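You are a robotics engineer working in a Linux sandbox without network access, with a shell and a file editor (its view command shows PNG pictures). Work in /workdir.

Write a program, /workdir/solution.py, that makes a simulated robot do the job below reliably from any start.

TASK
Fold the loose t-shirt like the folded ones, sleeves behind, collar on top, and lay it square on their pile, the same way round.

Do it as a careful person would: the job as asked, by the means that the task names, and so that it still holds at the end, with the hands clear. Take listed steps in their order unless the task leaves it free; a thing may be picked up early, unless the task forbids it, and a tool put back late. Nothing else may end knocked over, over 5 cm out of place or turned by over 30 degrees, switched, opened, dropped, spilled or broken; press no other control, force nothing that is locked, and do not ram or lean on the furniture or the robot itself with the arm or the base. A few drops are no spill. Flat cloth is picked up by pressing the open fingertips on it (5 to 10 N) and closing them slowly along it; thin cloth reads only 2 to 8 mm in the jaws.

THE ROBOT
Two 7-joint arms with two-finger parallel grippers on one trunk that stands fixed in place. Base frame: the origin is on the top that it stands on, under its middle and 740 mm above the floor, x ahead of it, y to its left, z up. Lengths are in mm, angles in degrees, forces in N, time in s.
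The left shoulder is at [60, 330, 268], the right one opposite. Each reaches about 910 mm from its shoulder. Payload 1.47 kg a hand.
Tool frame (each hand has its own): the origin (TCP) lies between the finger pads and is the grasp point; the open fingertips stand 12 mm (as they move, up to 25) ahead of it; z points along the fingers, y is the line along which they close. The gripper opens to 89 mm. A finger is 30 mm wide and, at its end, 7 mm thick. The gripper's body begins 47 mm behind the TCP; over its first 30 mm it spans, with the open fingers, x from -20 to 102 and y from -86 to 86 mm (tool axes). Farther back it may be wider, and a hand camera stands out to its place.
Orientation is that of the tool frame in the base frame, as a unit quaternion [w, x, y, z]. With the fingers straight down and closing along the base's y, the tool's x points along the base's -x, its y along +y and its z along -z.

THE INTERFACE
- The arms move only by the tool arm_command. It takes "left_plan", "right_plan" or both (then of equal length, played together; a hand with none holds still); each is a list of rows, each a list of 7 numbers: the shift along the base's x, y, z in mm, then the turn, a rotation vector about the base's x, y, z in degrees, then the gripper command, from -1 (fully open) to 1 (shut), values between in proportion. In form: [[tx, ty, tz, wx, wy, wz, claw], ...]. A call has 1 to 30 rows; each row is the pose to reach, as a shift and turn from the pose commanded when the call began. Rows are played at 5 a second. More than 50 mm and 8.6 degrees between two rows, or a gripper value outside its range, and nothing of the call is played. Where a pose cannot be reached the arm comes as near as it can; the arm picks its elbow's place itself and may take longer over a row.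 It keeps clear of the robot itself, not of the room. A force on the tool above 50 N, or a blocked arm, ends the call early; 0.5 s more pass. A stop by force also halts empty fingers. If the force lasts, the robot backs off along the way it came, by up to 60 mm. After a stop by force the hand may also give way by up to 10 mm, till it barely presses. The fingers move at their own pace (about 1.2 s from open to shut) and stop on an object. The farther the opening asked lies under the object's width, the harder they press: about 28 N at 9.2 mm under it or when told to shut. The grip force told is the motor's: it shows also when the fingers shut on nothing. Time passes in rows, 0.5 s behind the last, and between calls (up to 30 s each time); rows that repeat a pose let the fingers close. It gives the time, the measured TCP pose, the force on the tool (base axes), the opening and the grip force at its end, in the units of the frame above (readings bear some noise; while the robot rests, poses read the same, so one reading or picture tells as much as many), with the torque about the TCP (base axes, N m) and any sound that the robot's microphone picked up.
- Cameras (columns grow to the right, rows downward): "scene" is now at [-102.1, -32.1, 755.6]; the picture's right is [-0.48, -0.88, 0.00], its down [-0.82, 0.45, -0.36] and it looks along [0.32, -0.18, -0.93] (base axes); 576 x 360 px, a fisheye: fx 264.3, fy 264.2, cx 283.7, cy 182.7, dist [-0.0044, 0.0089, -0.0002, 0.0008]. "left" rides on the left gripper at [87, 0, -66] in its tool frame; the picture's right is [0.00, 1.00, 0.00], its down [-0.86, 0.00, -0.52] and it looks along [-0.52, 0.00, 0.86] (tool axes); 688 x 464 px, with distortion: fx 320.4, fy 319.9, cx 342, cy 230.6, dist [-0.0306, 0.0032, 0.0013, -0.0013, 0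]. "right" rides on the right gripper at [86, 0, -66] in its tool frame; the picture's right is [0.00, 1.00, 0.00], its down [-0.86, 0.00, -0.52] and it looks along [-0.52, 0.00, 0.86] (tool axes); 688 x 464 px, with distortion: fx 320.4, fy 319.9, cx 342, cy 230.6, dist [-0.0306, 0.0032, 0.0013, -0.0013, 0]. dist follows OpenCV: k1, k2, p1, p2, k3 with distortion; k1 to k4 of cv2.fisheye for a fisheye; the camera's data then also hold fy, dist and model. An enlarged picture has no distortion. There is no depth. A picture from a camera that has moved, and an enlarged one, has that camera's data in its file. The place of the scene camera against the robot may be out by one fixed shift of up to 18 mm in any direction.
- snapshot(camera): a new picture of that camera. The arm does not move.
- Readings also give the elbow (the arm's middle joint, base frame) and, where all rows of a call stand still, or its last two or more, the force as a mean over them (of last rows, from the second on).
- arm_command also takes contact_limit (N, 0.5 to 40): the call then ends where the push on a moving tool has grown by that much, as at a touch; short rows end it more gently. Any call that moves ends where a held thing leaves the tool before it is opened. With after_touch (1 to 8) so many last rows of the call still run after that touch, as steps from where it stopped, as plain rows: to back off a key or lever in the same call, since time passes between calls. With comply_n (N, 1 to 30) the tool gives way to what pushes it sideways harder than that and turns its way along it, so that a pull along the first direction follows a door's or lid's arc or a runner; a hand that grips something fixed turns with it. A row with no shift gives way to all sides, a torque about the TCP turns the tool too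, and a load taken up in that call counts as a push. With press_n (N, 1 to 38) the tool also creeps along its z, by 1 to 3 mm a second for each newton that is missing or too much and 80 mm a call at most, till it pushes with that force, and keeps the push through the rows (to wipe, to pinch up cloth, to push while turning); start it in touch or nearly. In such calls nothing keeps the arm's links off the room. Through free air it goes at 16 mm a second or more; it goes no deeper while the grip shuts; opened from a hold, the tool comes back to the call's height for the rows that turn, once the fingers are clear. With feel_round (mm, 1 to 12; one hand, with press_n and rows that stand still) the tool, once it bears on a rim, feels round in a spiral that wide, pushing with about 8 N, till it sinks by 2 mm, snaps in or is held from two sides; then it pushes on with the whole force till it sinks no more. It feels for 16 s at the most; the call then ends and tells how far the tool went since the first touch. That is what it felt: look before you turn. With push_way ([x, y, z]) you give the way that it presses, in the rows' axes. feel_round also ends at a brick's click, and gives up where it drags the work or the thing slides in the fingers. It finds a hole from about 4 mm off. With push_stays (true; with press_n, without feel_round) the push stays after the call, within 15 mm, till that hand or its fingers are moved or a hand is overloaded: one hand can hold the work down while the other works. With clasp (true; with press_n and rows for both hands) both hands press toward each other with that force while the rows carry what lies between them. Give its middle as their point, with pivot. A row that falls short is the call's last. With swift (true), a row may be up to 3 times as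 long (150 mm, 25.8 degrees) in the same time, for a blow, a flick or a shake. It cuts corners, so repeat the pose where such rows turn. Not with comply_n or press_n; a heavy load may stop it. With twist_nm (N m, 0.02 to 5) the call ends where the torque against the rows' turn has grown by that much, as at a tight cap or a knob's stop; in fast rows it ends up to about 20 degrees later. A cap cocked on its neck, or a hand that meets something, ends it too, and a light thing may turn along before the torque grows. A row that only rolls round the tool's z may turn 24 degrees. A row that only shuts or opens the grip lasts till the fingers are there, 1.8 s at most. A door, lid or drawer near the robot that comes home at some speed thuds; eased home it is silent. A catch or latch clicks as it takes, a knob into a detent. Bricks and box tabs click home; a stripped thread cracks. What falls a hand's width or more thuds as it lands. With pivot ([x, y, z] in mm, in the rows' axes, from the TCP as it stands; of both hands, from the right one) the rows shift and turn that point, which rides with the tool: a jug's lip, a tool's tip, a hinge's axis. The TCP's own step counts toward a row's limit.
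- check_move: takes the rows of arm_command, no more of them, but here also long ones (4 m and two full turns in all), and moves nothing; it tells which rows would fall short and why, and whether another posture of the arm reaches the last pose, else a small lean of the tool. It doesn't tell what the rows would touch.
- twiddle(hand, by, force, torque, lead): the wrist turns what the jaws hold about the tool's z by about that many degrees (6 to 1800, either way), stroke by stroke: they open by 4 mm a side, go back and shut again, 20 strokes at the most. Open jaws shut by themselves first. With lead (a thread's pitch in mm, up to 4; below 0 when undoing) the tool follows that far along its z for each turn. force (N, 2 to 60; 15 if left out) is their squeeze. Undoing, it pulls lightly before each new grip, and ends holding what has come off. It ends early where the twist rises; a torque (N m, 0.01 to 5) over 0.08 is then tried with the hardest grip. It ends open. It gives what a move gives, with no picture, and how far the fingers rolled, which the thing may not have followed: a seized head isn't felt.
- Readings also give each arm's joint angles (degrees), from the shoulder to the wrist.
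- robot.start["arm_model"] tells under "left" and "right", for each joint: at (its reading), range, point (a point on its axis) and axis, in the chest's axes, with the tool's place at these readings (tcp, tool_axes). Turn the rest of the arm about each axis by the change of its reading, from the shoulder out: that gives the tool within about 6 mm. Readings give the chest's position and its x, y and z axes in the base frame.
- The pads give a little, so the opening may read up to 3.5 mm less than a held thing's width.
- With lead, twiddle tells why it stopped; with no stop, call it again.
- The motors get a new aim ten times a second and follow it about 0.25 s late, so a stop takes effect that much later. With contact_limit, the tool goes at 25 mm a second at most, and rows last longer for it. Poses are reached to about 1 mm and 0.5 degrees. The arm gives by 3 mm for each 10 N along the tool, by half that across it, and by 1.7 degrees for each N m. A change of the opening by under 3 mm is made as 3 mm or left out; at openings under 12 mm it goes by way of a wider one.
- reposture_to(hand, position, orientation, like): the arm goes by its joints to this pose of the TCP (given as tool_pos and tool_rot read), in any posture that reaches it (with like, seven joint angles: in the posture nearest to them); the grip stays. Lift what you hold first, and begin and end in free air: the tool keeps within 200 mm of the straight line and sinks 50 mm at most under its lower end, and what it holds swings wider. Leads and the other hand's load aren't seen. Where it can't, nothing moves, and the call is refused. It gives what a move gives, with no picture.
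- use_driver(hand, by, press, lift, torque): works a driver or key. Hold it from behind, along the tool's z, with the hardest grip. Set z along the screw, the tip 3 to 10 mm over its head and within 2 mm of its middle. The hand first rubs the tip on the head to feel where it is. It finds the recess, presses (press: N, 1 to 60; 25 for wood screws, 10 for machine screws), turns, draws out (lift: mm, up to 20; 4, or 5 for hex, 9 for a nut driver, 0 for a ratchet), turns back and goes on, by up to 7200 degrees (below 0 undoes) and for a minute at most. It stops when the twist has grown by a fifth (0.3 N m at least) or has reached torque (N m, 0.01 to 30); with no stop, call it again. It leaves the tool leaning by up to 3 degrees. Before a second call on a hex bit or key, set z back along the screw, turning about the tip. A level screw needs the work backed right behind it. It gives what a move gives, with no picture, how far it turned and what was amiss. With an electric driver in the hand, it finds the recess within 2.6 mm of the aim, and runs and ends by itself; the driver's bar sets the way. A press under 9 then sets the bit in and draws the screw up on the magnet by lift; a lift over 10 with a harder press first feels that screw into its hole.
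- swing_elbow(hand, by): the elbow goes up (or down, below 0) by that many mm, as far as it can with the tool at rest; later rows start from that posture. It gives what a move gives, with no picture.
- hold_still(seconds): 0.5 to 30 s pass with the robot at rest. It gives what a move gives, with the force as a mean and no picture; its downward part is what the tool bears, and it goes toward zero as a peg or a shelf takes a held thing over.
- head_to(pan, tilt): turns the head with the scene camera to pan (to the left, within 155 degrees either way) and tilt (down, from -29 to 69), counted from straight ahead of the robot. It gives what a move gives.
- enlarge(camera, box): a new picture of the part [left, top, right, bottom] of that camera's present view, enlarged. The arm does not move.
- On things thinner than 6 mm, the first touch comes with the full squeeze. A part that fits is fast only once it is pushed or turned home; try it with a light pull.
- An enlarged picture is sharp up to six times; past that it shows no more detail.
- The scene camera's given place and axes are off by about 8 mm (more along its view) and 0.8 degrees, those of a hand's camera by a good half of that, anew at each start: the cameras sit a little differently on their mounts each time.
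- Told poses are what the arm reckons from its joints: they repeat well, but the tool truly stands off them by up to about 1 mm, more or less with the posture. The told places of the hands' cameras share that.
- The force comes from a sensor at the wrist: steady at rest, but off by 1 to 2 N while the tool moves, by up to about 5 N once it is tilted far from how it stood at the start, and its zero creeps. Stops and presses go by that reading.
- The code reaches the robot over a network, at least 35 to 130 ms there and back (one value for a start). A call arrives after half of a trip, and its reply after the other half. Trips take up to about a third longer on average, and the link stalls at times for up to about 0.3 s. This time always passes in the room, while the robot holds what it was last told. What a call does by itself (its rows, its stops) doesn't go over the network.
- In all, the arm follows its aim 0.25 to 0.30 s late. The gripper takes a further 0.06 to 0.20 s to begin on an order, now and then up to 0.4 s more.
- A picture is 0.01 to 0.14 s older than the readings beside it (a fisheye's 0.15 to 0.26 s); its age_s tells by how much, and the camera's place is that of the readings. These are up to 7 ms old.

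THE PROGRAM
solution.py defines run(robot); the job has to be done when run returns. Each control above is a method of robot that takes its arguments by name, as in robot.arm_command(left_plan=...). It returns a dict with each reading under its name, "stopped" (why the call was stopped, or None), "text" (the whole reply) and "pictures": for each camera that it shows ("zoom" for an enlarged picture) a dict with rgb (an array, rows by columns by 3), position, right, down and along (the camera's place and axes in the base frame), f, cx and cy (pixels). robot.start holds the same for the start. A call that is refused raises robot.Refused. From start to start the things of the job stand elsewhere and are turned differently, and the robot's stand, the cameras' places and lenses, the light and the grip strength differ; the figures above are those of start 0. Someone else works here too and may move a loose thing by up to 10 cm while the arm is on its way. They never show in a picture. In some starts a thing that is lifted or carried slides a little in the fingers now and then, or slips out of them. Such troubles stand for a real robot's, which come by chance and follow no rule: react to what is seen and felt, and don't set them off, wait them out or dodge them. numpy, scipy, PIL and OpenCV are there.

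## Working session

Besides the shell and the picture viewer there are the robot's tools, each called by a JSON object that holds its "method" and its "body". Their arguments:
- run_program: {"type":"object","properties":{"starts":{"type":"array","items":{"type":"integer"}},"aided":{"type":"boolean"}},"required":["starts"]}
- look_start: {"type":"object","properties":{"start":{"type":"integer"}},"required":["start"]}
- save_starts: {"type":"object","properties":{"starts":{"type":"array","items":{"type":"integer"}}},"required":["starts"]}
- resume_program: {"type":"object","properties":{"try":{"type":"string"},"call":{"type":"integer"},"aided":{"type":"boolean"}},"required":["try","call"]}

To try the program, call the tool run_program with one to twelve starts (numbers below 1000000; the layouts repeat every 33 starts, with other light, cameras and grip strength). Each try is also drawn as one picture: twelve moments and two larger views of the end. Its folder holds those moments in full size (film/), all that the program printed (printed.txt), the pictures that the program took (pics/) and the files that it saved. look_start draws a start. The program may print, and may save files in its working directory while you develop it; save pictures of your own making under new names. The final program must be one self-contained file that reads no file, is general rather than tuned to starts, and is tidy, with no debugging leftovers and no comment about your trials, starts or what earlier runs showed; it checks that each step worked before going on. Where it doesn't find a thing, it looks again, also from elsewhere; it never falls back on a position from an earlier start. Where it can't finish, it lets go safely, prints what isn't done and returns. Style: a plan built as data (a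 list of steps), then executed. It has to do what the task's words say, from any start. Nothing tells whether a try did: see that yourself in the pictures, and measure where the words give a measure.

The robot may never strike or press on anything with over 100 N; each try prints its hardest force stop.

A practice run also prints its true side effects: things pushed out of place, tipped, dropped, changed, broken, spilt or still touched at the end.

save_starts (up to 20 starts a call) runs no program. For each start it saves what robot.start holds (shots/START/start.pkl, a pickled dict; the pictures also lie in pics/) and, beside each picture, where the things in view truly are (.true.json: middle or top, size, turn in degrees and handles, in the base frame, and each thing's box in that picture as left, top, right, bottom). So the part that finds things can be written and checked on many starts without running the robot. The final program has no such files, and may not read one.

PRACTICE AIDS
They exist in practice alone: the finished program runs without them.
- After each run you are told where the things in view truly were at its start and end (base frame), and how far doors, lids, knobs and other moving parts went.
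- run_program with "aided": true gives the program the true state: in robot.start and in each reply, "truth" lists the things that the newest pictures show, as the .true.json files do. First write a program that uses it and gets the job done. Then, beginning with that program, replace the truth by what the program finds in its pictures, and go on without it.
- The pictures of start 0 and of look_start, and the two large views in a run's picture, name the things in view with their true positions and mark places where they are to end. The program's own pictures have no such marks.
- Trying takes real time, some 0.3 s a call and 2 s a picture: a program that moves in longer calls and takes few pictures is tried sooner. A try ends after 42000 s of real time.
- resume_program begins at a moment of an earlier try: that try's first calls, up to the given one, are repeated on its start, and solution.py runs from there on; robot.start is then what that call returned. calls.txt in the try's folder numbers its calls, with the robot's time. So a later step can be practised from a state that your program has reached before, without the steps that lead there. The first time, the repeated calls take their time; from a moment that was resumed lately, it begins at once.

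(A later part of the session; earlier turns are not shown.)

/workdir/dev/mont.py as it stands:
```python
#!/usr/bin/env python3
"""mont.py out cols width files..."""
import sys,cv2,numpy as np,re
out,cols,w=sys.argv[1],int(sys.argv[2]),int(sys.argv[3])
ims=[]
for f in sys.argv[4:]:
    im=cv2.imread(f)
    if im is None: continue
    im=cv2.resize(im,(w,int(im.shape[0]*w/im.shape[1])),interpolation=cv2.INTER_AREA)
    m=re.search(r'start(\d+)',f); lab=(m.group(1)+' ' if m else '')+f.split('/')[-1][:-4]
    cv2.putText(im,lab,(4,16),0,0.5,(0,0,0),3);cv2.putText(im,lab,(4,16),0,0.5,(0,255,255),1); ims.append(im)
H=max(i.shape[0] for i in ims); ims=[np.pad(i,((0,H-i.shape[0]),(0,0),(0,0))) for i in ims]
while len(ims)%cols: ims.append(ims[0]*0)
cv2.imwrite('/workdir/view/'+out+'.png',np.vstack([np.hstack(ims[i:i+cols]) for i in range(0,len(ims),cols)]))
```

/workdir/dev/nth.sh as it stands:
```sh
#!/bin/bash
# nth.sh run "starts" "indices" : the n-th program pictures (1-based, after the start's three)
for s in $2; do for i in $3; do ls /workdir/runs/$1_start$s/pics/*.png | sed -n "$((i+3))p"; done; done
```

View /workdir/view/e6a.png

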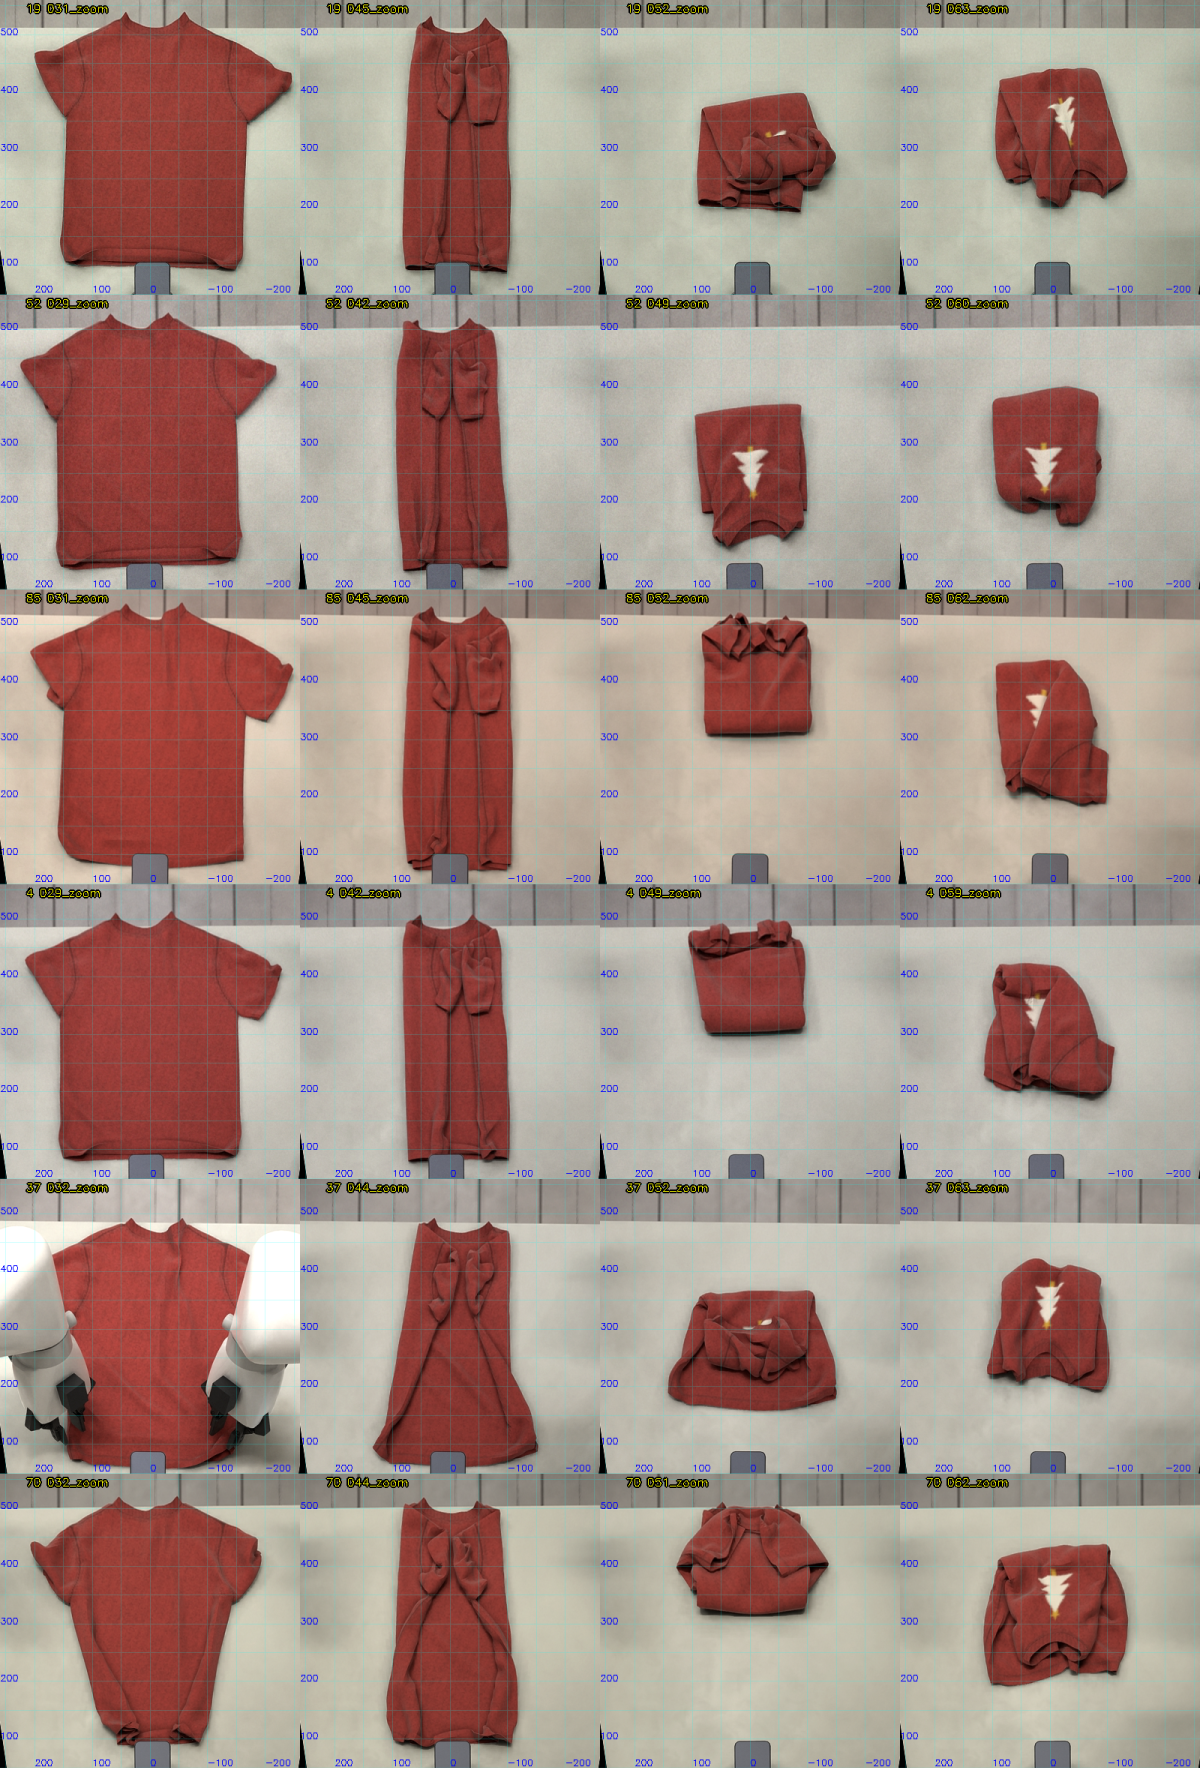

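View /workdir/view/e6b.png

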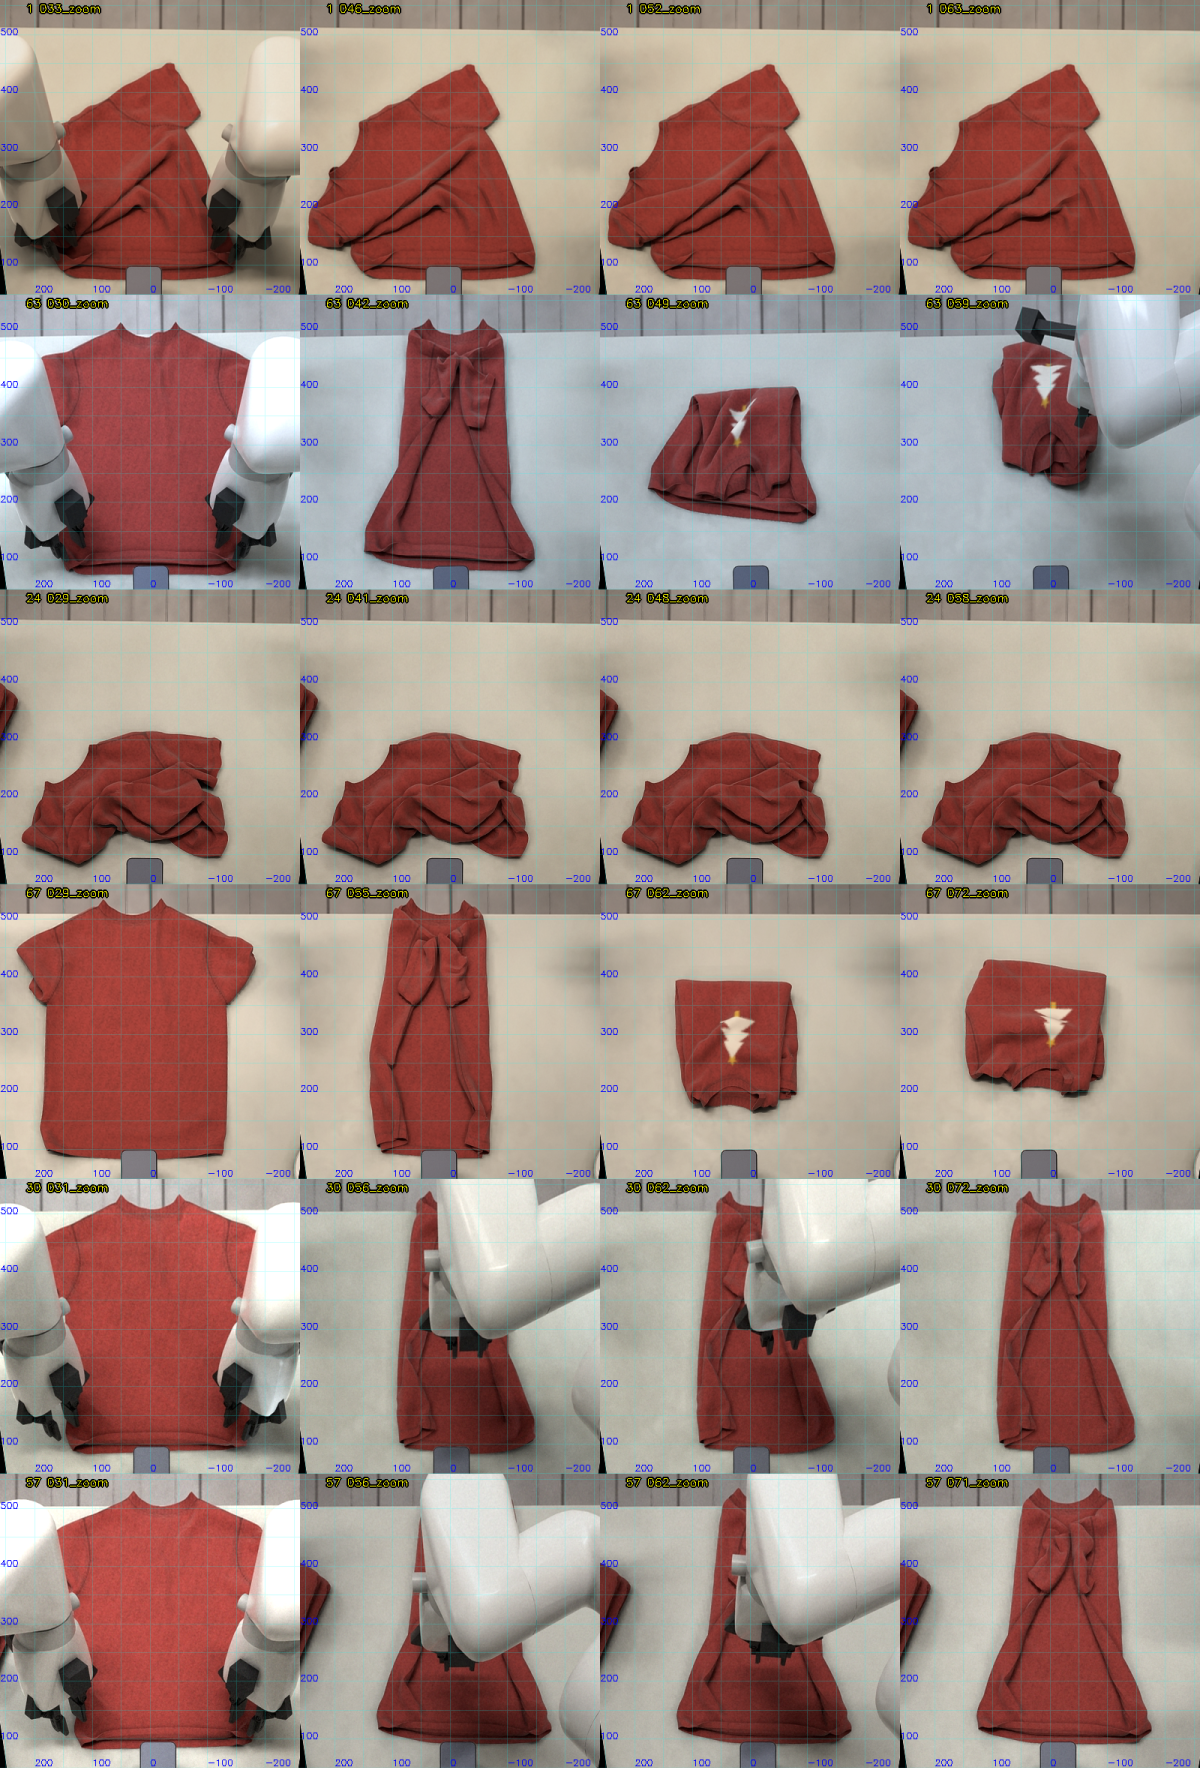

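```bash
cd /workdir; for s in 19 52; do echo == $s; sed -n '22,60p' runs/011_start$s/log.txt | cut -c1-260; done
```

```text
== 19
#20 arm_comma r52 t=61.1 l:[129.4,140.8,40.6,45.4] F[0.3,-0.8,-0.1] g3.5 e[90,398,556] r:[129.5,-140.8,40.7,-45.1] F[-0.1,0.6,-0.4] g4.3 e[109,-417,548] 
#21 arm_comma r17 t=64.1 l:[400.3,261.2,300.1,45.4] F[0.0,-0.5,-0.3] g29.7 e[31,472,528] r:[399.9,-261.1,300.3,-45.0] F[0.0,0.1,0.3] g29.7 e[46,-497,514] 
#22 shot flat scene ([[92, -137, 2], [98, 146, 11], [440, 182, 6], [417, -237, 15]], [503.0, -5.0, 2.0], 0.9, 32.0)
#23 arm_comma r11 t=68.0 l:[434.2,166.9,26.1,-0.8] F[-1.9,1.3,8.8] g44.8 e[195,370,530] r:[133.3,143.9,26.0,-1.4] F[-0.3,-0.6,4.5] g44.0 e[35,-169,517] 
#24 arm_comma r32 t=70.1 l:[436.0,166.6,27.6,-1.0] F[-0.3,1.0,9.8] g5.9 e[195,370,531] r:[133.6,144.6,27.4,-1.4] F[-0.1,-0.7,5.9] g3.5 e[35,-169,517] 
#25 arm_comma r40 t=73.1 l:[430.2,29.1,100.5,-1.0] F[-0.6,-0.7,-0.2] g30.5 e[222,350,517] r:[131.4,65.2,100.5,-1.4] F[-0.2,-0.1,0.1] g29.7 e[71,-283,562] 
#26 arm_comma r5 t=75.9 l:[399.3,260.5,300.4,0.2] F[-0.4,-0.2,-0.4] g30.5 e[67,524,493] r:[400.1,-261.4,300.2,-0.2] F[-0.1,0.1,0.0] g29.7 e[72,-525,493] 
#27 arm_comma r9 t=79.7 l:[126.4,-136.3,25.0,-0.8] F[-0.7,-0.3,3.3] g45.6 e[27,173,518] r:[426.1,-173.9,26.0,-1.0] F[-1.0,-0.8,6.5] g45.6 e[206,-423,510] 
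#28 arm_comma r82 t=85.3 l:[127.5,-136.6,26.3,-0.7] F[-0.1,1.2,5.8] g2.4 e[27,173,519] r:[427.5,-172.8,27.4,-1.3] F[0.1,-0.3,9.5] g4.1 e[206,-423,510] 
#29 arm_comma r37 t=88.3 l:[129.1,-57.8,100.0,-0.8] F[-0.7,-0.4,-0.7] g30.5 e[75,291,563] r:[429.5,-36.5,100.5,-1.5] F[0.5,-0.3,-0.2] g30.0 e[230,-368,509] 
#30 arm_comma r2 t=91.3 l:[400.1,260.9,300.3,0.2] F[-0.1,-0.7,-0.1] g30.5 e[80,535,483] r:[399.6,-261.2,300.3,-0.5] F[0.2,0.0,-0.1] g30.0 e[80,-533,485] 
#31 shot strip scene ([[89, -63, 32], [92, 28, 23], [428, 0, 15], [426, -72, 21]], [494.0, -8.0, 2.0], 0.49, 34.0)
#32 arm_comma r11 t=95.2 l:[466.8,57.5,28.5,91.5] F[-0.8,-0.2,0.7] g45.1 e[243,348,502] r:[470.0,-74.8,29.5,-88.5] F[0.1,-0.3,3.1] g44.0 e[239,-359,504] 
#33 arm_comma r31 t=97.2 l:[467.3,57.6,29.9,91.5] F[-1.3,-0.9,3.6] g7.3 e[243,349,502] r:[470.8,-74.2,30.7,-88.7] F[0.6,-0.4,5.9] g5.9 e[238,-358,505] 
#34 arm_comma r87 t=102.3 l:[273.4,52.5,158.6,91.5] F[-0.3,-0.9,-0.7] g6.8 e[91,449,539] r:[276.8,-80.0,157.6,-89.2] F[0.4,0.2,-0.2] g5.7 e[-120,-243,488] stopped in row 18 (right hand): the arm was blocked (upper arm on something outside); the commanded pose 
#35 arm_comma r24 t=105.4 l:[399.8,260.3,299.6,-0.1] F[0.4,-0.2,-0.1] g30.0 e[111,557,454] r:[400.3,-260.2,300.3,-0.2] F[-0.1,0.1,0.0] g29.7 e[-25,-233,536] 
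#36 shot packet scene ([[193, -47, 31], [199, 25, 22], [230, 30, 24], [252, -98, 6]], [303.0, -53.0, 31.0], 0.26, 63.0)
{'name': 'embroidered red t-shirt', 'centre': [279.0, -24.0, 17.0], 'corners': [[198.0, 91.0, 14.0], [185.0, -84.0, 6.0], [384.0, -89.0, 9.0], [353.0, 84.0, 19.0]], 'top_z': 63.0, 'own_corners': [[193.0, -47.0, 31.0], [199.0, 25.0, 22.0], [230.0, 30.0, 24.0], 
b [ 92.90857771 110.02403292 264.81632874 291.73575851]
#37 arm_comma r10 t=109.2 l:[399.8,260.2,299.5,-0.0] F[0.0,-0.7,0.1] g30.0 e[111,557,454] r:[352.6,-10.9,31.8,91.5] F[0.3,-0.3,0.7] g59.7 e[236,-331,508] 
#38 arm_comma r49 t=112.4 l:[399.8,260.2,299.5,-0.0] F[0.0,-0.5,-0.2] g30.0 e[111,557,454] r:[353.4,-10.0,30.0,91.5] F[-1.4,-0.2,7.0] g7.3 e[237,-331,507] 
#39 arm_comma r45 t=116.1 l:[300.0,330.0,230.6,59.9] F[-0.2,0.1,-0.4] g30.0 e[-95,580,313] r:[133.8,-1.2,266.8,91.5] F[0.1,0.3,-0.5] g6.8 e[159,-428,531] 
#40 shot hang scene ([[124, -26, 83], [136, 21, 83], [108, 41, 111], [136, -73, 147]], [114.0, -45.0, 75.0], 0.12, 272.0)
#41 shot hang left ([[127, -26, 83], [139, 21, 83], [111, 41, 111], [137, -73, 147]], [117.0, -46.0, 75.0], 0.12, 272.0)
#42 arm_comma r50 t=121.6 l:[300.5,329.9,230.7,59.7] F[0.0,0.3,-0.6] g30.0 e[-94,580,314] r:[434.8,0.5,94.5,91.5] F[-0.5,0.2,-0.6] g34.8 e[321,-321,410] 
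#43 arm_comma r2 t=124.8 l:[400.3,260.3,299.9,0.1] F[0.0,-0.4,-0.2] g30.0 e[110,557,453] r:[399.8,-260.0,300.5,-0.2] F[-0.2,0.2,-0.1] g34.8 e[-19,-186,517] 
#44 shot end scene ([[243, -20, 6], [246, 33, 14], [259, 51, 32], [290, -71, 6]], [224.0, -37.0, 2.0], 0.27, 50.0)
{'name': 'embroidered red t-shirt', 'centre': [317.0, -10.0, 17.0], 'corners': [[402.0, 90.0, 12.0], [199.0, 22.0, 30.0], [240.0, -125.0, 16.0], [425.0, -71.0, 5.0]], 'top_z': 50.0, 'own_corners': [[243.0, -20.0, 6.0], [246.0, 33.0, 14.0], [259.0, 51.0, 32.0],
#45 arm_comma r1 t=127.2 l:[330.1,199.9,129.4,60.2] F[-0.1,0.0,-0.9] g30.0 e[28,586,417] r:[400.0,-259.5,300.2,-0.0] F[-0.1,0.2,-0.2] g34.8 e[-18,-187,517] 
#46 shot side left ([[243, -20, 6], [246, 33, 14], [259, 51, 32], [290, -71, 6]], [224.0, -37.0, 2.0], 0.27, 50.0)
== 52
#20 arm_comma r54 t=56.6 l:[131.2,138.2,41.3,45.0] F[0.6,-3.1,-1.0] g3.9 e[85,391,558] r:[132.5,-138.5,41.8,-44.9] F[0.2,3.1,-0.1] g3.9 e[107,-413,550] 
#21 arm_comma r16 t=59.8 l:[399.8,260.9,300.5,44.9] F[0.0,-0.5,0.0] g30.0 e[26,464,532] r:[400.9,-260.5,300.9,-45.1] F[-0.1,-0.1,-0.4] g30.0 e[45,-493,516] 
#22 shot flat scene ([[104, -144, 11], [97, 136, 10], [445, 177, 4], [428, -225, 12]], [500.0, 1.0, 2.0], 0.88, 27.0)
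#23 arm_comma r11 t=63.8 l:[433.8,170.8,27.1,0.9] F[-1.7,1.0,10.6] g45.2 e[126,214,534] r:[133.7,137.0,25.8,0.7] F[0.0,-0.9,3.9] g45.6 e[37,-173,520] 
#24 arm_comma r38 t=66.2 l:[436.3,170.0,29.1,0.6] F[1.0,0.0,9.9] g6.2 e[126,215,535] r:[134.5,136.7,27.4,0.5] F[0.8,-0.7,3.9] g3.9 e[38,-175,521] 
#25 arm_comma r41 t=69.5 l:[434.8,32.6,99.9,0.7] F[0.2,-0.3,-0.2] g30.0 e[99,199,532] r:[134.6,58.7,100.6,0.6] F[0.3,0.4,-0.3] g30.0 e[74,-290,563] 
#26 arm_comma r4 t=72.4 l:[398.9,261.0,300.6,-0.2] F[0.3,-0.1,-0.1] g30.0 e[51,507,507] r:[399.8,-260.8,300.3,0.1] F[0.0,0.1,-0.4] g30.0 e[68,-523,494] 
#27 arm_comma r9 t=76.2 l:[136.9,-144.3,25.8,0.7] F[-0.1,-0.4,4.5] g44.5 e[42,169,518] r:[437.8,-169.9,26.0,0.6] F[-0.3,-0.6,4.7] g44.1 e[212,-418,509] 
#28 arm_comma r30 t=78.5 l:[137.3,-144.3,26.9,0.8] F[1.4,0.3,5.2] g3.1 e[42,169,518] r:[438.6,-168.9,27.0,0.7] F[0.1,1.7,5.4] g3.5 e[212,-417,509] 
#29 arm_comma r37 t=81.6 l:[135.6,-65.4,100.4,0.7] F[0.0,-0.8,0.2] g30.0 e[71,282,562] r:[435.7,-32.3,100.2,0.7] F[0.3,0.1,-0.4] g29.6 e[233,-364,508] 
#30 arm_comma r4 t=84.6 l:[399.8,260.8,299.9,-0.0] F[0.4,-0.4,0.3] g30.0 e[62,517,500] r:[399.9,-260.0,300.2,-0.1] F[0.1,0.2,-0.5] g29.6 e[76,-531,487] 
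#31 shot strip scene ([[92, -71, 24], [98, 35, 30], [442, 2, 16], [430, -63, 20]], [492.0, -1.0, 2.0], 0.48, 39.0)
#32 arm_comma r11 t=88.7 l:[469.2,64.4,28.5,92.6] F[0.5,-0.3,1.9] g44.5 e[133,157,499] r:[475.7,-67.5,29.8,-87.6] F[0.1,0.1,3.5] g44.1 e[243,-353,502] 
#33 arm_comma r29 t=90.5 l:[469.3,64.5,30.8,92.6] F[0.9,-0.3,2.9] g4.7 e[132,158,500] r:[475.7,-67.6,30.8,-87.5] F[0.2,-0.1,2.3] g4.3 e[243,-353,502] 
#34 arm_comma r86 t=96.0 l:[191.1,52.7,109.9,92.3] F[1.0,0.1,0.2] g30.4 e[82,446,541] r:[198.0,-80.5,110.3,-87.4] F[0.1,0.3,0.2] g29.6 e[71,-480,525] 
#35 arm_comma r10 t=99.1 l:[399.6,260.4,299.5,0.1] F[0.6,-0.6,0.2] g30.4 e[107,555,458] r:[400.4,-260.4,300.3,-0.0] F[0.0,-0.2,-0.7] g29.6 e[111,-557,454] 
#36 shot packet scene ([[187, -62, 11], [193, 22, 11], [249, 44, 12], [208, -58, 16]], [144.0, -19.0, 2.0], 0.26, 39.0)
{'name': 'embroidered red t-shirt', 'centre': [252.0, -15.0, 15.0], 'corners': [[341.0, 79.0, 15.0], [133.0, 45.0, 19.0], [156.0, -96.0, 9.0], [358.0, -96.0, 16.0]], 'top_z': 39.0, 'own_corners': [[187.0, -62.0, 11.0], [193.0, 22.0, 11.0], [249.0, 44.0, 12.0],
b [ 40.6604715   57.60715808 249.92461999 259.42221357]
#37 arm_comma r12 t=103.1 l:[399.3,260.2,299.6,0.3] F[0.1,-0.7,0.2] g30.4 e[106,554,458] r:[197.0,-13.3,32.1,92.6] F[-0.6,-0.1,1.9] g60.5 e[292,-385,446] 
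#38 arm_comma r76 t=107.0 l:[399.3,260.3,299.6,0.3] F[0.0,-0.7,0.3] g30.4 e[106,554,458] r:[197.2,-12.3,33.8,92.4] F[1.1,0.4,7.2] g9.4 e[290,-386,448] 
#39 arm_comma r57 t=110.5 l:[298.8,330.1,229.8,60.1] F[1.9,0.7,0.9] g30.4 e[-98,577,318] r:[444.3,-1.6,246.7,92.4] F[0.2,-0.2,-0.9] g9.0 e[286,-396,450] 
#40 shot hang scene ([[379, -76, 131], [435, 36, 222], [451, 56, 175], [438, -49, 223]], [427.0, -9.0, 196.0], 0.13, 253.0)
#41 shot hang left ([[378, -81, 132], [436, 36, 222], [450, 55, 174], [438, -50, 223]], [428.0, -9.0, 196.0], 0.14, 253.0)
#42 arm_comma r82 t=116.6 l:[299.1,330.1,230.1,60.0] F[1.8,0.6,0.8] g30.4 e[-98,577,318] r:[165.2,-0.4,93.5,92.5] F[-0.5,0.1,-0.6] g34.7 e[96,-312,563] 
#43 arm_comma r2 t=120.0 l:[399.3,259.5,300.0,0.1] F[-0.4,-0.7,0.1] g30.4 e[109,555,456] r:[400.6,-260.0,300.4,-0.2] F[-0.3,0.2,0.1] g34.7 e[103,-551,463] 
#44 shot end scene ([[280, -78, 2], [218, 43, 22], [265, 58, 16], [216, -51, 15]], [223.0, -7.0, 2.0], 0.24, 53.0)
{'name': 'embroidered red t-shirt', 'centre': [274.0, -5.0, 22.0], 'corners': [[367.0, 81.0, 19.0], [202.0, 68.0, 24.0], [170.0, -66.0, 9.0], [376.0, -89.0, 13.0]], 'top_z': 53.0, 'own_corners': [[280.0, -78.0, 2.0], [218.0, 43.0, 22.0], [265.0, 58.0, 16.0], [
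#45 arm_comma r1 t=122.6 l:[329.1,200.2,129.9,60.1] F[1.2,0.3,0.0] g30.4 e[26,582,423] r:[400.3,-259.5,300.3,-0.1] F[-0.3,0.1,0.1] g34.7 e[103,-551,463] 
#46 shot side left ([[280, -78, 2], [218, 43, 22], [265, 58, 16], [216, -51, 15]], [223.0, -7.0, 2.0], 0.24, 53.0)
```

```bash
cd /workdir; for s in 1 24; do echo == $s; sed -n '5,26p' runs/011_start$s/log.txt | cut -c1-260; done; for s in 37 63 30 57; do echo == $s; grep -n -i "block\|short\|force" runs/011_start$s/log.txt | cut -c1-300; done
```

```text
== 1
#4 shot heap scene ([[214, 92, 1], [236, 29, 1], [251, -10, 5], [179, 167, 1]], [209.0, -31.0, 1.0], 0.23, 73.0)
#5 arm_comma r14 t=13.8 l:[400.0,260.0,330.2,0.1] F[0.0,0.0,-0.1] g88.8 e[24,457,535] r:[163.0,175.8,27.0,126.2] F[0.5,-0.2,4.7] g45.6 e[51,-148,503] 
#6 arm_comma r94 t=19.4 l:[400.0,259.9,330.3,0.1] F[0.1,0.1,0.0] g88.8 e[24,457,535] r:[163.3,177.4,28.5,125.9] F[0.9,0.5,7.2] g6.5 e[51,-148,503] 
#7 arm_comma r74 t=24.0 l:[400.5,449.9,300.1,89.8] F[-0.5,-0.5,-0.2] g88.8 e[10,483,518] r:[329.7,119.8,480.3,0.1] F[-0.5,-0.2,-0.8] g5.1 e[127,-164,506] 
#8 shot hang left ([[367, 147, 206], [276, 53, 50], [254, 138, 51], [312, 120, 448]], [347.0, 154.0, 263.0], 0.11, 477.0)
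#9 arm_comma r65 t=28.5 l:[400.4,449.9,300.0,89.6] F[-0.6,-0.5,-0.2] g88.8 e[9,483,518] r:[330.8,-259.7,60.6,-0.3] F[0.1,-0.2,-0.5] g5.1 e[61,-492,518] 
#10 shot laid scene ([[366, -69, 2], [294, 17, 1], [246, 105, 1], [313, -259, 28]], [352.0, -55.0, 23.0], 0.28, 58.0)
#11 arm_comma r94 t=34.9 l:[249.9,88.4,27.0,-77.3] F[-2.2,0.1,10.6] g45.9 e[100,319,563] r:[331.0,-259.9,60.4,-0.3] F[-0.1,0.2,-0.2] g5.1 e[61,-492,518] 
#12 arm_comma r42 t=37.0 l:[250.8,86.5,29.4,-77.3] F[-2.6,0.8,18.0] g8.4 e[100,320,563] r:[331.0,-259.9,60.4,-0.3] F[-0.1,0.0,-0.2] g5.1 e[61,-492,518] 
d 356.9117537991709
#13 arm_comma r61 t=40.0 l:[329.7,182.9,380.6,-90.3] F[-0.2,-4.4,-0.5] g7.6 e[80,504,509] r:[330.5,-181.7,381.9,89.8] F[0.6,3.9,-0.2] g4.9 e[132,-524,482] 
#14 arm_comma r86 t=46.5 l:[410.7,183.2,200.1,-89.9] F[0.1,0.2,-0.4] g39.7 e[109,470,526] r:[410.7,-184.0,199.9,89.8] F[-0.4,-0.3,-0.3] g40.0 e[162,-529,464] 
#15 shot half scene ([[316, -165, 2], [329, 118, 2], [411, 174, 12], [394, -209, 23]], [408.0, -9.0, 11.0], 0.32, 50.0)
#16 arm_comma r30 t=52.4 l:[343.7,102.3,26.6,42.2] F[0.1,-2.3,7.1] g47.5 e[106,265,555] r:[332.6,-150.6,26.0,-47.5] F[0.2,2.0,6.9] g47.2 e[108,-316,561] 
#17 arm_comma r49 t=54.8 l:[345.2,100.4,28.7,41.9] F[2.1,-3.6,9.8] g4.3 e[106,265,555] r:[336.9,-147.5,29.4,-47.5] F[1.6,3.5,16.6] g4.1 e[109,-318,561] 
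#18 arm_comma r41 t=57.7 l:[348.7,139.8,450.2,44.8] F[-0.2,-3.3,-0.7] g4.3 e[69,419,552] r:[342.4,-144.0,445.6,-45.3] F[0.3,3.1,-0.5] g3.5 e[86,-443,542] 
#19 shot hem scene ([[339, -141, 423], [348, 148, 419], [334, 186, 354], [406, -33, 113]], [371.0, 153.0, 277.0], 0.19, 444.0)
#20 arm_comma r63 t=63.0 l:[130.6,139.9,40.6,45.0] F[0.5,-2.1,0.2] g4.3 e[97,407,553] r:[130.5,-141.2,39.4,-45.4] F[0.3,1.8,-0.9] g3.5 e[-98,-245,506] 
#21 arm_comma r23 t=64.8 l:[129.9,134.3,48.4,45.4] F[-0.2,-0.1,0.3] g4.1 e[91,425,548] r:[130.9,-135.9,47.0,-46.2] F[-0.3,0.8,-0.4] g3.5 e[-112,-260,501] stopped in row 3 (right hand): the arm was blocked (upper arm on something outside); the commanded pose is
#22 arm_comma r23 t=67.2 l:[129.2,136.2,51.8,45.4] F[-0.4,0.4,0.3] g30.0 e[88,432,546] r:[127.0,-135.5,50.4,-46.3] F[0.0,-0.4,-0.6] g29.7 e[-113,-262,500] stopped in row 4 (right hand): the arm was blocked (upper arm on something outside); the commanded pose i
#23 shot flat scene ([[94, -151, 14], [88, 139, 10], [186, 195, 1], [438, -37, 12]], [277.0, 157.0, 2.0], 0.61, 44.0)
#24 arm_comma r15 t=69.1 l:[201.6,303.2,68.4,41.6] F[-0.2,-0.1,0.1] g44.8 e[-48,582,152] r:[127.0,-135.4,50.5,-46.3] F[-0.4,-0.4,-0.4] g29.7 e[-113,-262,500] 
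== 24
#4 shot heap scene ([[286, 44, 1], [312, -18, 1], [329, -56, 5], [248, 117, 1]], [288.0, -79.0, 1.0], 0.24, 73.0)
#5 arm_comma r14 t=15.0 l:[400.4,259.9,329.7,-0.1] F[-0.4,0.0,0.1] g88.7 e[25,459,534] r:[231.8,125.4,26.9,129.2] F[1.6,-0.6,5.8] g45.2 e[62,-161,513] 
#6 arm_comma r30 t=17.0 l:[400.4,259.9,329.7,-0.1] F[-0.6,0.0,0.2] g88.7 e[25,459,534] r:[231.3,126.2,29.2,129.4] F[0.3,0.9,7.7] g4.4 e[59,-162,514] 
#7 arm_comma r77 t=22.0 l:[399.6,450.4,300.2,90.0] F[-0.2,0.3,0.1] g88.7 e[7,485,516] r:[330.1,120.0,480.3,-0.1] F[0.1,0.2,-0.6] g4.1 e[130,-160,502] 
#8 shot hang left ([[360, 130, 192], [268, 59, 39], [262, 141, 53], [327, 129, 451]], [333.0, 164.0, 267.0], 0.11, 482.0)
#9 arm_comma r51 t=25.8 l:[399.5,450.1,299.9,90.0] F[-0.7,0.0,0.0] g88.7 e[7,485,516] r:[330.2,-259.5,59.7,-0.3] F[0.3,0.1,0.2] g4.1 e[66,-515,501] 
#10 shot laid scene ([[364, -48, 5], [265, 14, 1], [252, 110, 2], [326, -251, 29]], [358.0, -56.0, 17.0], 0.31, 62.0)
#11 arm_comma r96 t=32.3 l:[255.7,94.7,24.6,-78.1] F[0.6,0.2,4.3] g53.2 e[102,320,563] r:[330.0,-259.5,59.7,-0.3] F[0.1,0.2,-0.1] g4.1 e[66,-515,502] 
#12 arm_comma r33 t=34.1 l:[257.2,92.7,28.2,-78.1] F[1.6,-1.3,8.4] g6.0 e[103,324,563] r:[330.0,-259.5,59.7,-0.3] F[0.5,0.4,0.0] g4.1 e[66,-515,502] 
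d 361.0220630377041
#13 arm_comma r63 t=37.3 l:[329.3,184.6,380.9,-89.7] F[-0.6,-4.0,-0.6] g5.3 e[82,505,508] r:[330.2,-184.3,381.0,90.0] F[0.4,4.4,-0.2] g4.1 e[145,-529,472] 
#14 arm_comma r81 t=43.0 l:[409.4,185.4,201.0,-90.1] F[-0.3,0.4,0.0] g40.5 e[111,480,520] r:[410.4,-185.1,200.5,89.9] F[0.2,0.0,0.1] g40.0 e[174,-541,445] 
#15 shot half scene ([[324, -36, 2], [386, 134, 2], [393, 203, 11], [400, -208, 13]], [452.0, -16.0, 4.0], 0.3, 50.0)
#16 arm_comma r32 t=49.2 l:[396.0,113.3,30.4,24.8] F[-2.4,-2.8,15.8] g45.6 e[108,223,542] r:[344.2,-24.9,28.2,-65.3] F[2.8,1.4,8.9] g46.4 e[215,-325,522] 
#17 arm_comma r52 t=51.0 l:[398.5,111.9,33.9,24.8] F[0.6,-4.0,17.6] g8.8 e[108,225,542] r:[346.1,-23.6,32.5,-65.3] F[3.7,2.9,14.7] g4.1 e[214,-326,523] 
#18 arm_comma r56 t=53.6 l:[342.3,137.3,442.4,44.9] F[0.1,-15.9,-0.7] g5.6 e[77,438,545] r:[343.3,-138.9,443.3,-44.9] F[-0.3,16.9,-0.5] g2.7 e[135,-467,521] 
#19 shot hem scene ([[326, -132, 400], [287, -9, 228], [356, 162, 349], [383, -71, 177]], [355.0, 79.0, 316.0], 0.19, 437.0)
#20 arm_comma r79 t=59.0 l:[136.9,141.4,41.3,45.7] F[-0.6,-17.9,-0.5] g5.6 e[117,426,544] r:[135.4,-138.4,41.9,-45.3] F[0.8,18.2,0.6] g3.2 e[186,-494,482] 
#21 arm_comma r19 t=62.2 l:[403.0,268.5,298.9,45.2] F[-0.4,-0.2,0.2] g29.6 e[54,506,508] r:[402.2,-265.4,299.6,-45.2] F[0.3,-0.1,-0.2] g30.4 e[114,-557,454] 
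#22 shot flat scene ([[109, -119, 2], [286, -6, 11], [179, 175, 12], [299, -114, 10]], [242.0, 124.0, 2.0], 0.37, 63.0)
#23 arm_comma r2 t=66.1 l:[205.7,290.5,145.3,66.1] F[-0.3,0.1,-0.3] g39.6 e[-113,563,334] r:[179.3,-88.1,145.0,36.6] F[0.2,0.2,0.1] g41.1 e[238,-503,431] stopped in row 13 (left hand): the arm was blocked (upper arm on something outside); the commanded pose is
#24 arm_comma r8 t=67.9 l:[207.8,290.4,76.9,66.1] F[-0.2,-0.1,0.0] g38.8 e[-18,594,155] r:[180.3,-87.4,64.9,36.6] F[0.2,0.2,0.3] g38.1 e[246,-474,450] 
== 37
23:#21 arm_comma r20 t=66.6 l:[131.6,131.7,50.2,44.8] F[-0.2,-2.8,-1.1] g3.6 e[82,416,552] r:[129.3,-130.0,49.7,-45.5] F[0.3,2.0,0.2] g5.3 e[-112,-261,501] stopped in row 3 (right hand): the arm was blocked (upper arm on something outside); the commanded pose is now
24:#22 arm_comma r19 t=68.9 l:[130.6,132.6,53.1,44.9] F[-0.3,-0.4,-1.3] g29.6 e[79,420,551] r:[126.0,-130.0,52.7,-45.8] F[0.3,0.2,0.3] g30.4 e[-113,-263,501] stopped in row 4 (right hand): the arm was blocked (upper arm on something outside); the commanded pose is now
37:#35 arm_comma r77 t=104.3 l:[274.3,50.8,151.8,89.3] F[0.1,-0.4,-0.3] g4.8 e[78,433,547] r:[279.8,-84.3,151.7,-92.2] F[0.4,0.2,0.3] g3.2 e[-123,-227,479] stopped in row 18 (right hand): the arm was blocked (upper arm on something outside); the commanded pose is no
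== 63
23:#21 arm_comma r20 t=61.4 l:[129.5,134.2,48.7,45.0] F[0.3,-1.1,-0.1] g3.6 e[84,420,551] r:[130.5,-134.2,47.4,-45.4] F[-0.1,0.9,-0.3] g3.1 e[-112,-259,501] stopped in row 3 (right hand): the arm was blocked (upper arm on something outside); the commanded pose is now
24:#22 arm_comma r15 t=63.5 l:[129.2,135.1,53.9,45.0] F[0.4,-0.2,0.0] g29.5 e[80,428,548] r:[126.4,-134.1,51.6,-45.5] F[0.0,0.6,-0.2] g30.0 e[-114,-261,500] stopped in row 4 (right hand): the arm was blocked (upper arm on something outside); the commanded pose is now
37:#35 arm_comma r72 t=94.2 l:[271.5,60.6,138.8,88.4] F[0.0,-0.5,-0.1] g3.6 e[86,441,543] r:[269.0,-72.4,138.9,-92.7] F[0.3,0.4,-0.6] g1.9 e[-116,-249,494] stopped in row 19 (right hand): the arm was blocked (upper arm on something outside); the commanded pose is no
47:#43 arm_comma r48 t=113.7 l:[299.8,329.9,230.0,59.8] F[0.1,-1.1,0.3] g29.5 e[-102,572,331] r:[281.9,-1.0,113.3,88.2] F[0.3,0.0,0.1] g5.5 e[-111,-236,493] stopped in row 13 (right hand): the arm was blocked (upper arm on something outside); the commanded pose is no
48:#44 arm_comma r16 t=115.2 l:[324.5,311.7,247.1,44.9] F[-0.1,-0.2,0.2] g29.5 e[-50,590,362] r:[309.9,-65.4,157.8,66.3] F[0.4,0.2,0.2] g34.4 e[-123,-255,490] stopped in row 5 (right hand): the arm was blocked (upper arm on something outside); the commanded pose is now
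== 30
23:#21 arm_comma r15 t=66.1 l:[130.5,143.2,57.7,45.0] F[0.2,-0.2,0.3] g30.4 e[73,423,551] r:[128.7,-143.2,58.3,-45.2] F[0.3,0.1,-0.2] g29.9 e[-114,-257,498] stopped in row 5 (right hand): the arm was blocked (upper arm on something outside); the commanded pose is now
37:#35 arm_comma r3 t=99.0 l:[398.3,260.4,247.3,1.3] F[0.1,-0.2,-0.1] g30.4 e[37,483,522] r:[216.5,-23.3,133.3,1.4] F[0.2,0.2,0.1] g29.7 e[-113,-258,499] stopped in row 4 (right hand): the arm was blocked; the commanded pose is now the measured one
43:#41 arm_comma r1 t=109.2 l:[399.3,258.0,250.6,1.3] F[0.4,-0.2,-0.1] g29.9 e[38,482,523] r:[206.0,-26.2,123.3,13.1] F[0.4,0.3,-0.2] g33.6 e[-113,-263,501] stopped in row 4 (right hand): the arm was blocked; the commanded pose is now the measured one
45:#43 arm_comma r1 t=112.7 l:[399.3,258.0,250.6,1.3] F[0.1,-0.4,0.1] g29.9 e[38,481,523] r:[211.3,-28.0,125.7,12.5] F[0.3,0.3,0.0] g0.0 e[-113,-256,498] stopped in row 2 (right hand): the arm was blocked (upper arm on something outside); the commanded pose is now
46:#44 arm_comma r1 t=114.8 l:[399.0,257.7,253.5,1.3] F[0.2,-0.2,0.1] g29.9 e[38,481,524] r:[223.8,-42.8,136.5,11.7] F[0.4,0.2,0.0] g29.9 e[-114,-258,498] stopped in row 3 (right hand): the arm was blocked; the commanded pose is now the measured one
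50:#46 arm_comma r1 t=117.1 l:[399.0,257.8,253.6,1.3] F[0.1,-0.4,-0.1] g29.9 e[38,481,524] r:[212.7,-44.2,128.6,19.6] F[0.3,0.3,-0.2] g38.4 e[-113,-266,502] stopped in row 3 (right hand): the arm was blocked (upper arm on something outside); the commanded pose is now
52:#48 arm_comma r2 t=122.8 l:[353.5,291.2,243.2,28.4] F[0.4,-0.9,0.1] g29.9 e[-41,518,476] r:[229.3,-16.2,256.6,19.6] F[0.0,-0.1,0.1] g0.0 e[-131,-220,469] stopped in row 10 (right hand): the arm was blocked (upper arm on something outside); the commanded pose is no
55:#51 arm_comma r1 t=124.0 l:[353.3,291.0,242.4,28.2] F[0.0,-0.3,0.0] g29.9 e[-41,517,476] r:[227.8,-16.5,255.5,18.9] F[0.4,0.2,0.0] g0.0 e[-131,-220,469] stopped in row 2 (right hand): the arm was blocked (upper arm on something outside); the commanded pose is now
== 57
23:#21 arm_comma r15 t=68.5 l:[130.1,142.3,61.0,45.4] F[-0.1,-0.1,0.2] g30.4 e[71,423,551] r:[128.4,-141.7,58.8,-44.7] F[-0.3,0.1,0.2] g30.0 e[-114,-257,499] stopped in row 5 (right hand): the arm was blocked (upper arm on something outside); the commanded pose is now
34:#32 arm_comma r2 t=95.4 l:[398.9,261.2,246.7,1.3] F[-0.1,-0.3,0.3] g29.5 e[34,480,524] r:[175.6,72.8,93.4,1.1] F[0.2,-0.3,0.3] g43.6 e[-113,-202,474] stopped in row 12 (right hand): the arm was blocked (upper arm on something outside); the commanded pose is no
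37:#35 arm_comma r1 t=102.0 l:[398.9,261.3,246.7,1.3] F[0.0,-0.4,0.1] g29.5 e[34,480,524] r:[195.4,-1.4,122.5,0.8] F[-0.3,-0.4,0.0] g30.0 e[-113,-254,498] stopped in row 3 (right hand): the arm was blocked; the commanded pose is now the measured one
43:#41 arm_comma r1 t=110.0 l:[383.5,243.3,235.8,6.9] F[0.1,-0.4,0.1] g34.0 e[29,475,526] r:[191.6,-6.5,118.9,-4.6] F[0.1,-0.1,0.3] g34.0 e[-110,-265,504] stopped in row 3 (right hand): the arm was blocked (upper arm on something outside); the commanded pose is now
45:#43 arm_comma r1 t=112.3 l:[367.1,229.3,236.1,6.8] F[0.2,0.3,-0.2] g0.0 e[24,477,524] r:[188.6,-11.5,120.3,-4.7] F[-0.2,-0.1,0.0] g0.0 e[-121,-265,495] stopped in row 2 (right hand): the arm was blocked (upper arm on something outside); the commanded pose is now
46:#44 arm_comma r1 t=114.3 l:[368.5,231.4,238.3,6.7] F[0.1,-0.2,0.5] g30.0 e[24,477,524] r:[204.9,-19.1,124.4,-4.6] F[-0.4,-0.1,-0.1] g30.0 e[-114,-258,499] stopped in row 2 (right hand): the arm was blocked (upper arm on something outside); the commanded pose is now
50:#46 arm_comma r1 t=115.5 l:[368.5,231.3,238.3,6.7] F[-0.1,-0.4,0.5] g30.0 e[24,477,524] r:[194.7,-18.1,118.1,6.2] F[-0.3,-0.2,-0.1] g35.2 e[-122,-256,492] stopped in row 3 (right hand): the arm was blocked (upper arm on something outside); the commanded pose is now
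52:#48 arm_comma r2 t=121.3 l:[334.1,281.1,234.5,33.4] F[-0.2,0.3,1.2] g30.0 e[-63,514,467] r:[227.6,-6.8,257.7,6.2] F[-0.3,-0.1,0.0] g0.0 e[-129,-226,473] stopped in row 11 (right hand): the arm was blocked (upper arm on something outside); the commanded pose is no
55:#51 arm_comma r1 t=123.1 l:[334.1,280.3,234.0,33.1] F[-0.1,-0.6,0.4] g30.0 e[-62,514,468] r:[223.3,-6.1,256.6,6.0] F[-0.3,-0.3,0.0] g0.0 e[-119,-246,490] stopped in row 2 (right hand): the arm was blocked (upper arm on something outside); the commanded pose is now
```

```bash
cd /workdir/dev; F=""; for s in 19 52 85 4 37 70; do F="$F $(bash nth.sh 011 $s '9 10 12')"; done; F="$F $(bash nth.sh 011 67 '10 11 13')"; python3 mont.py e6c 3 400 $F; python3 -c "
import cv2
im=cv2.imread('/workdir/view/e6c.png'); print(im.shape); h=im.shape[0]//7
import numpy as np
im=np.vstack([im,im[:h]*0]); cv2.imwrite('/workdir/view/e6c.png',cv2.resize(np.hstack([im[:4*h],im[4*h:]]),None,fx=.8,fy=.8,interpolation=cv2.INTER_AREA))"
```

```text
(2800, 1200, 3)
```

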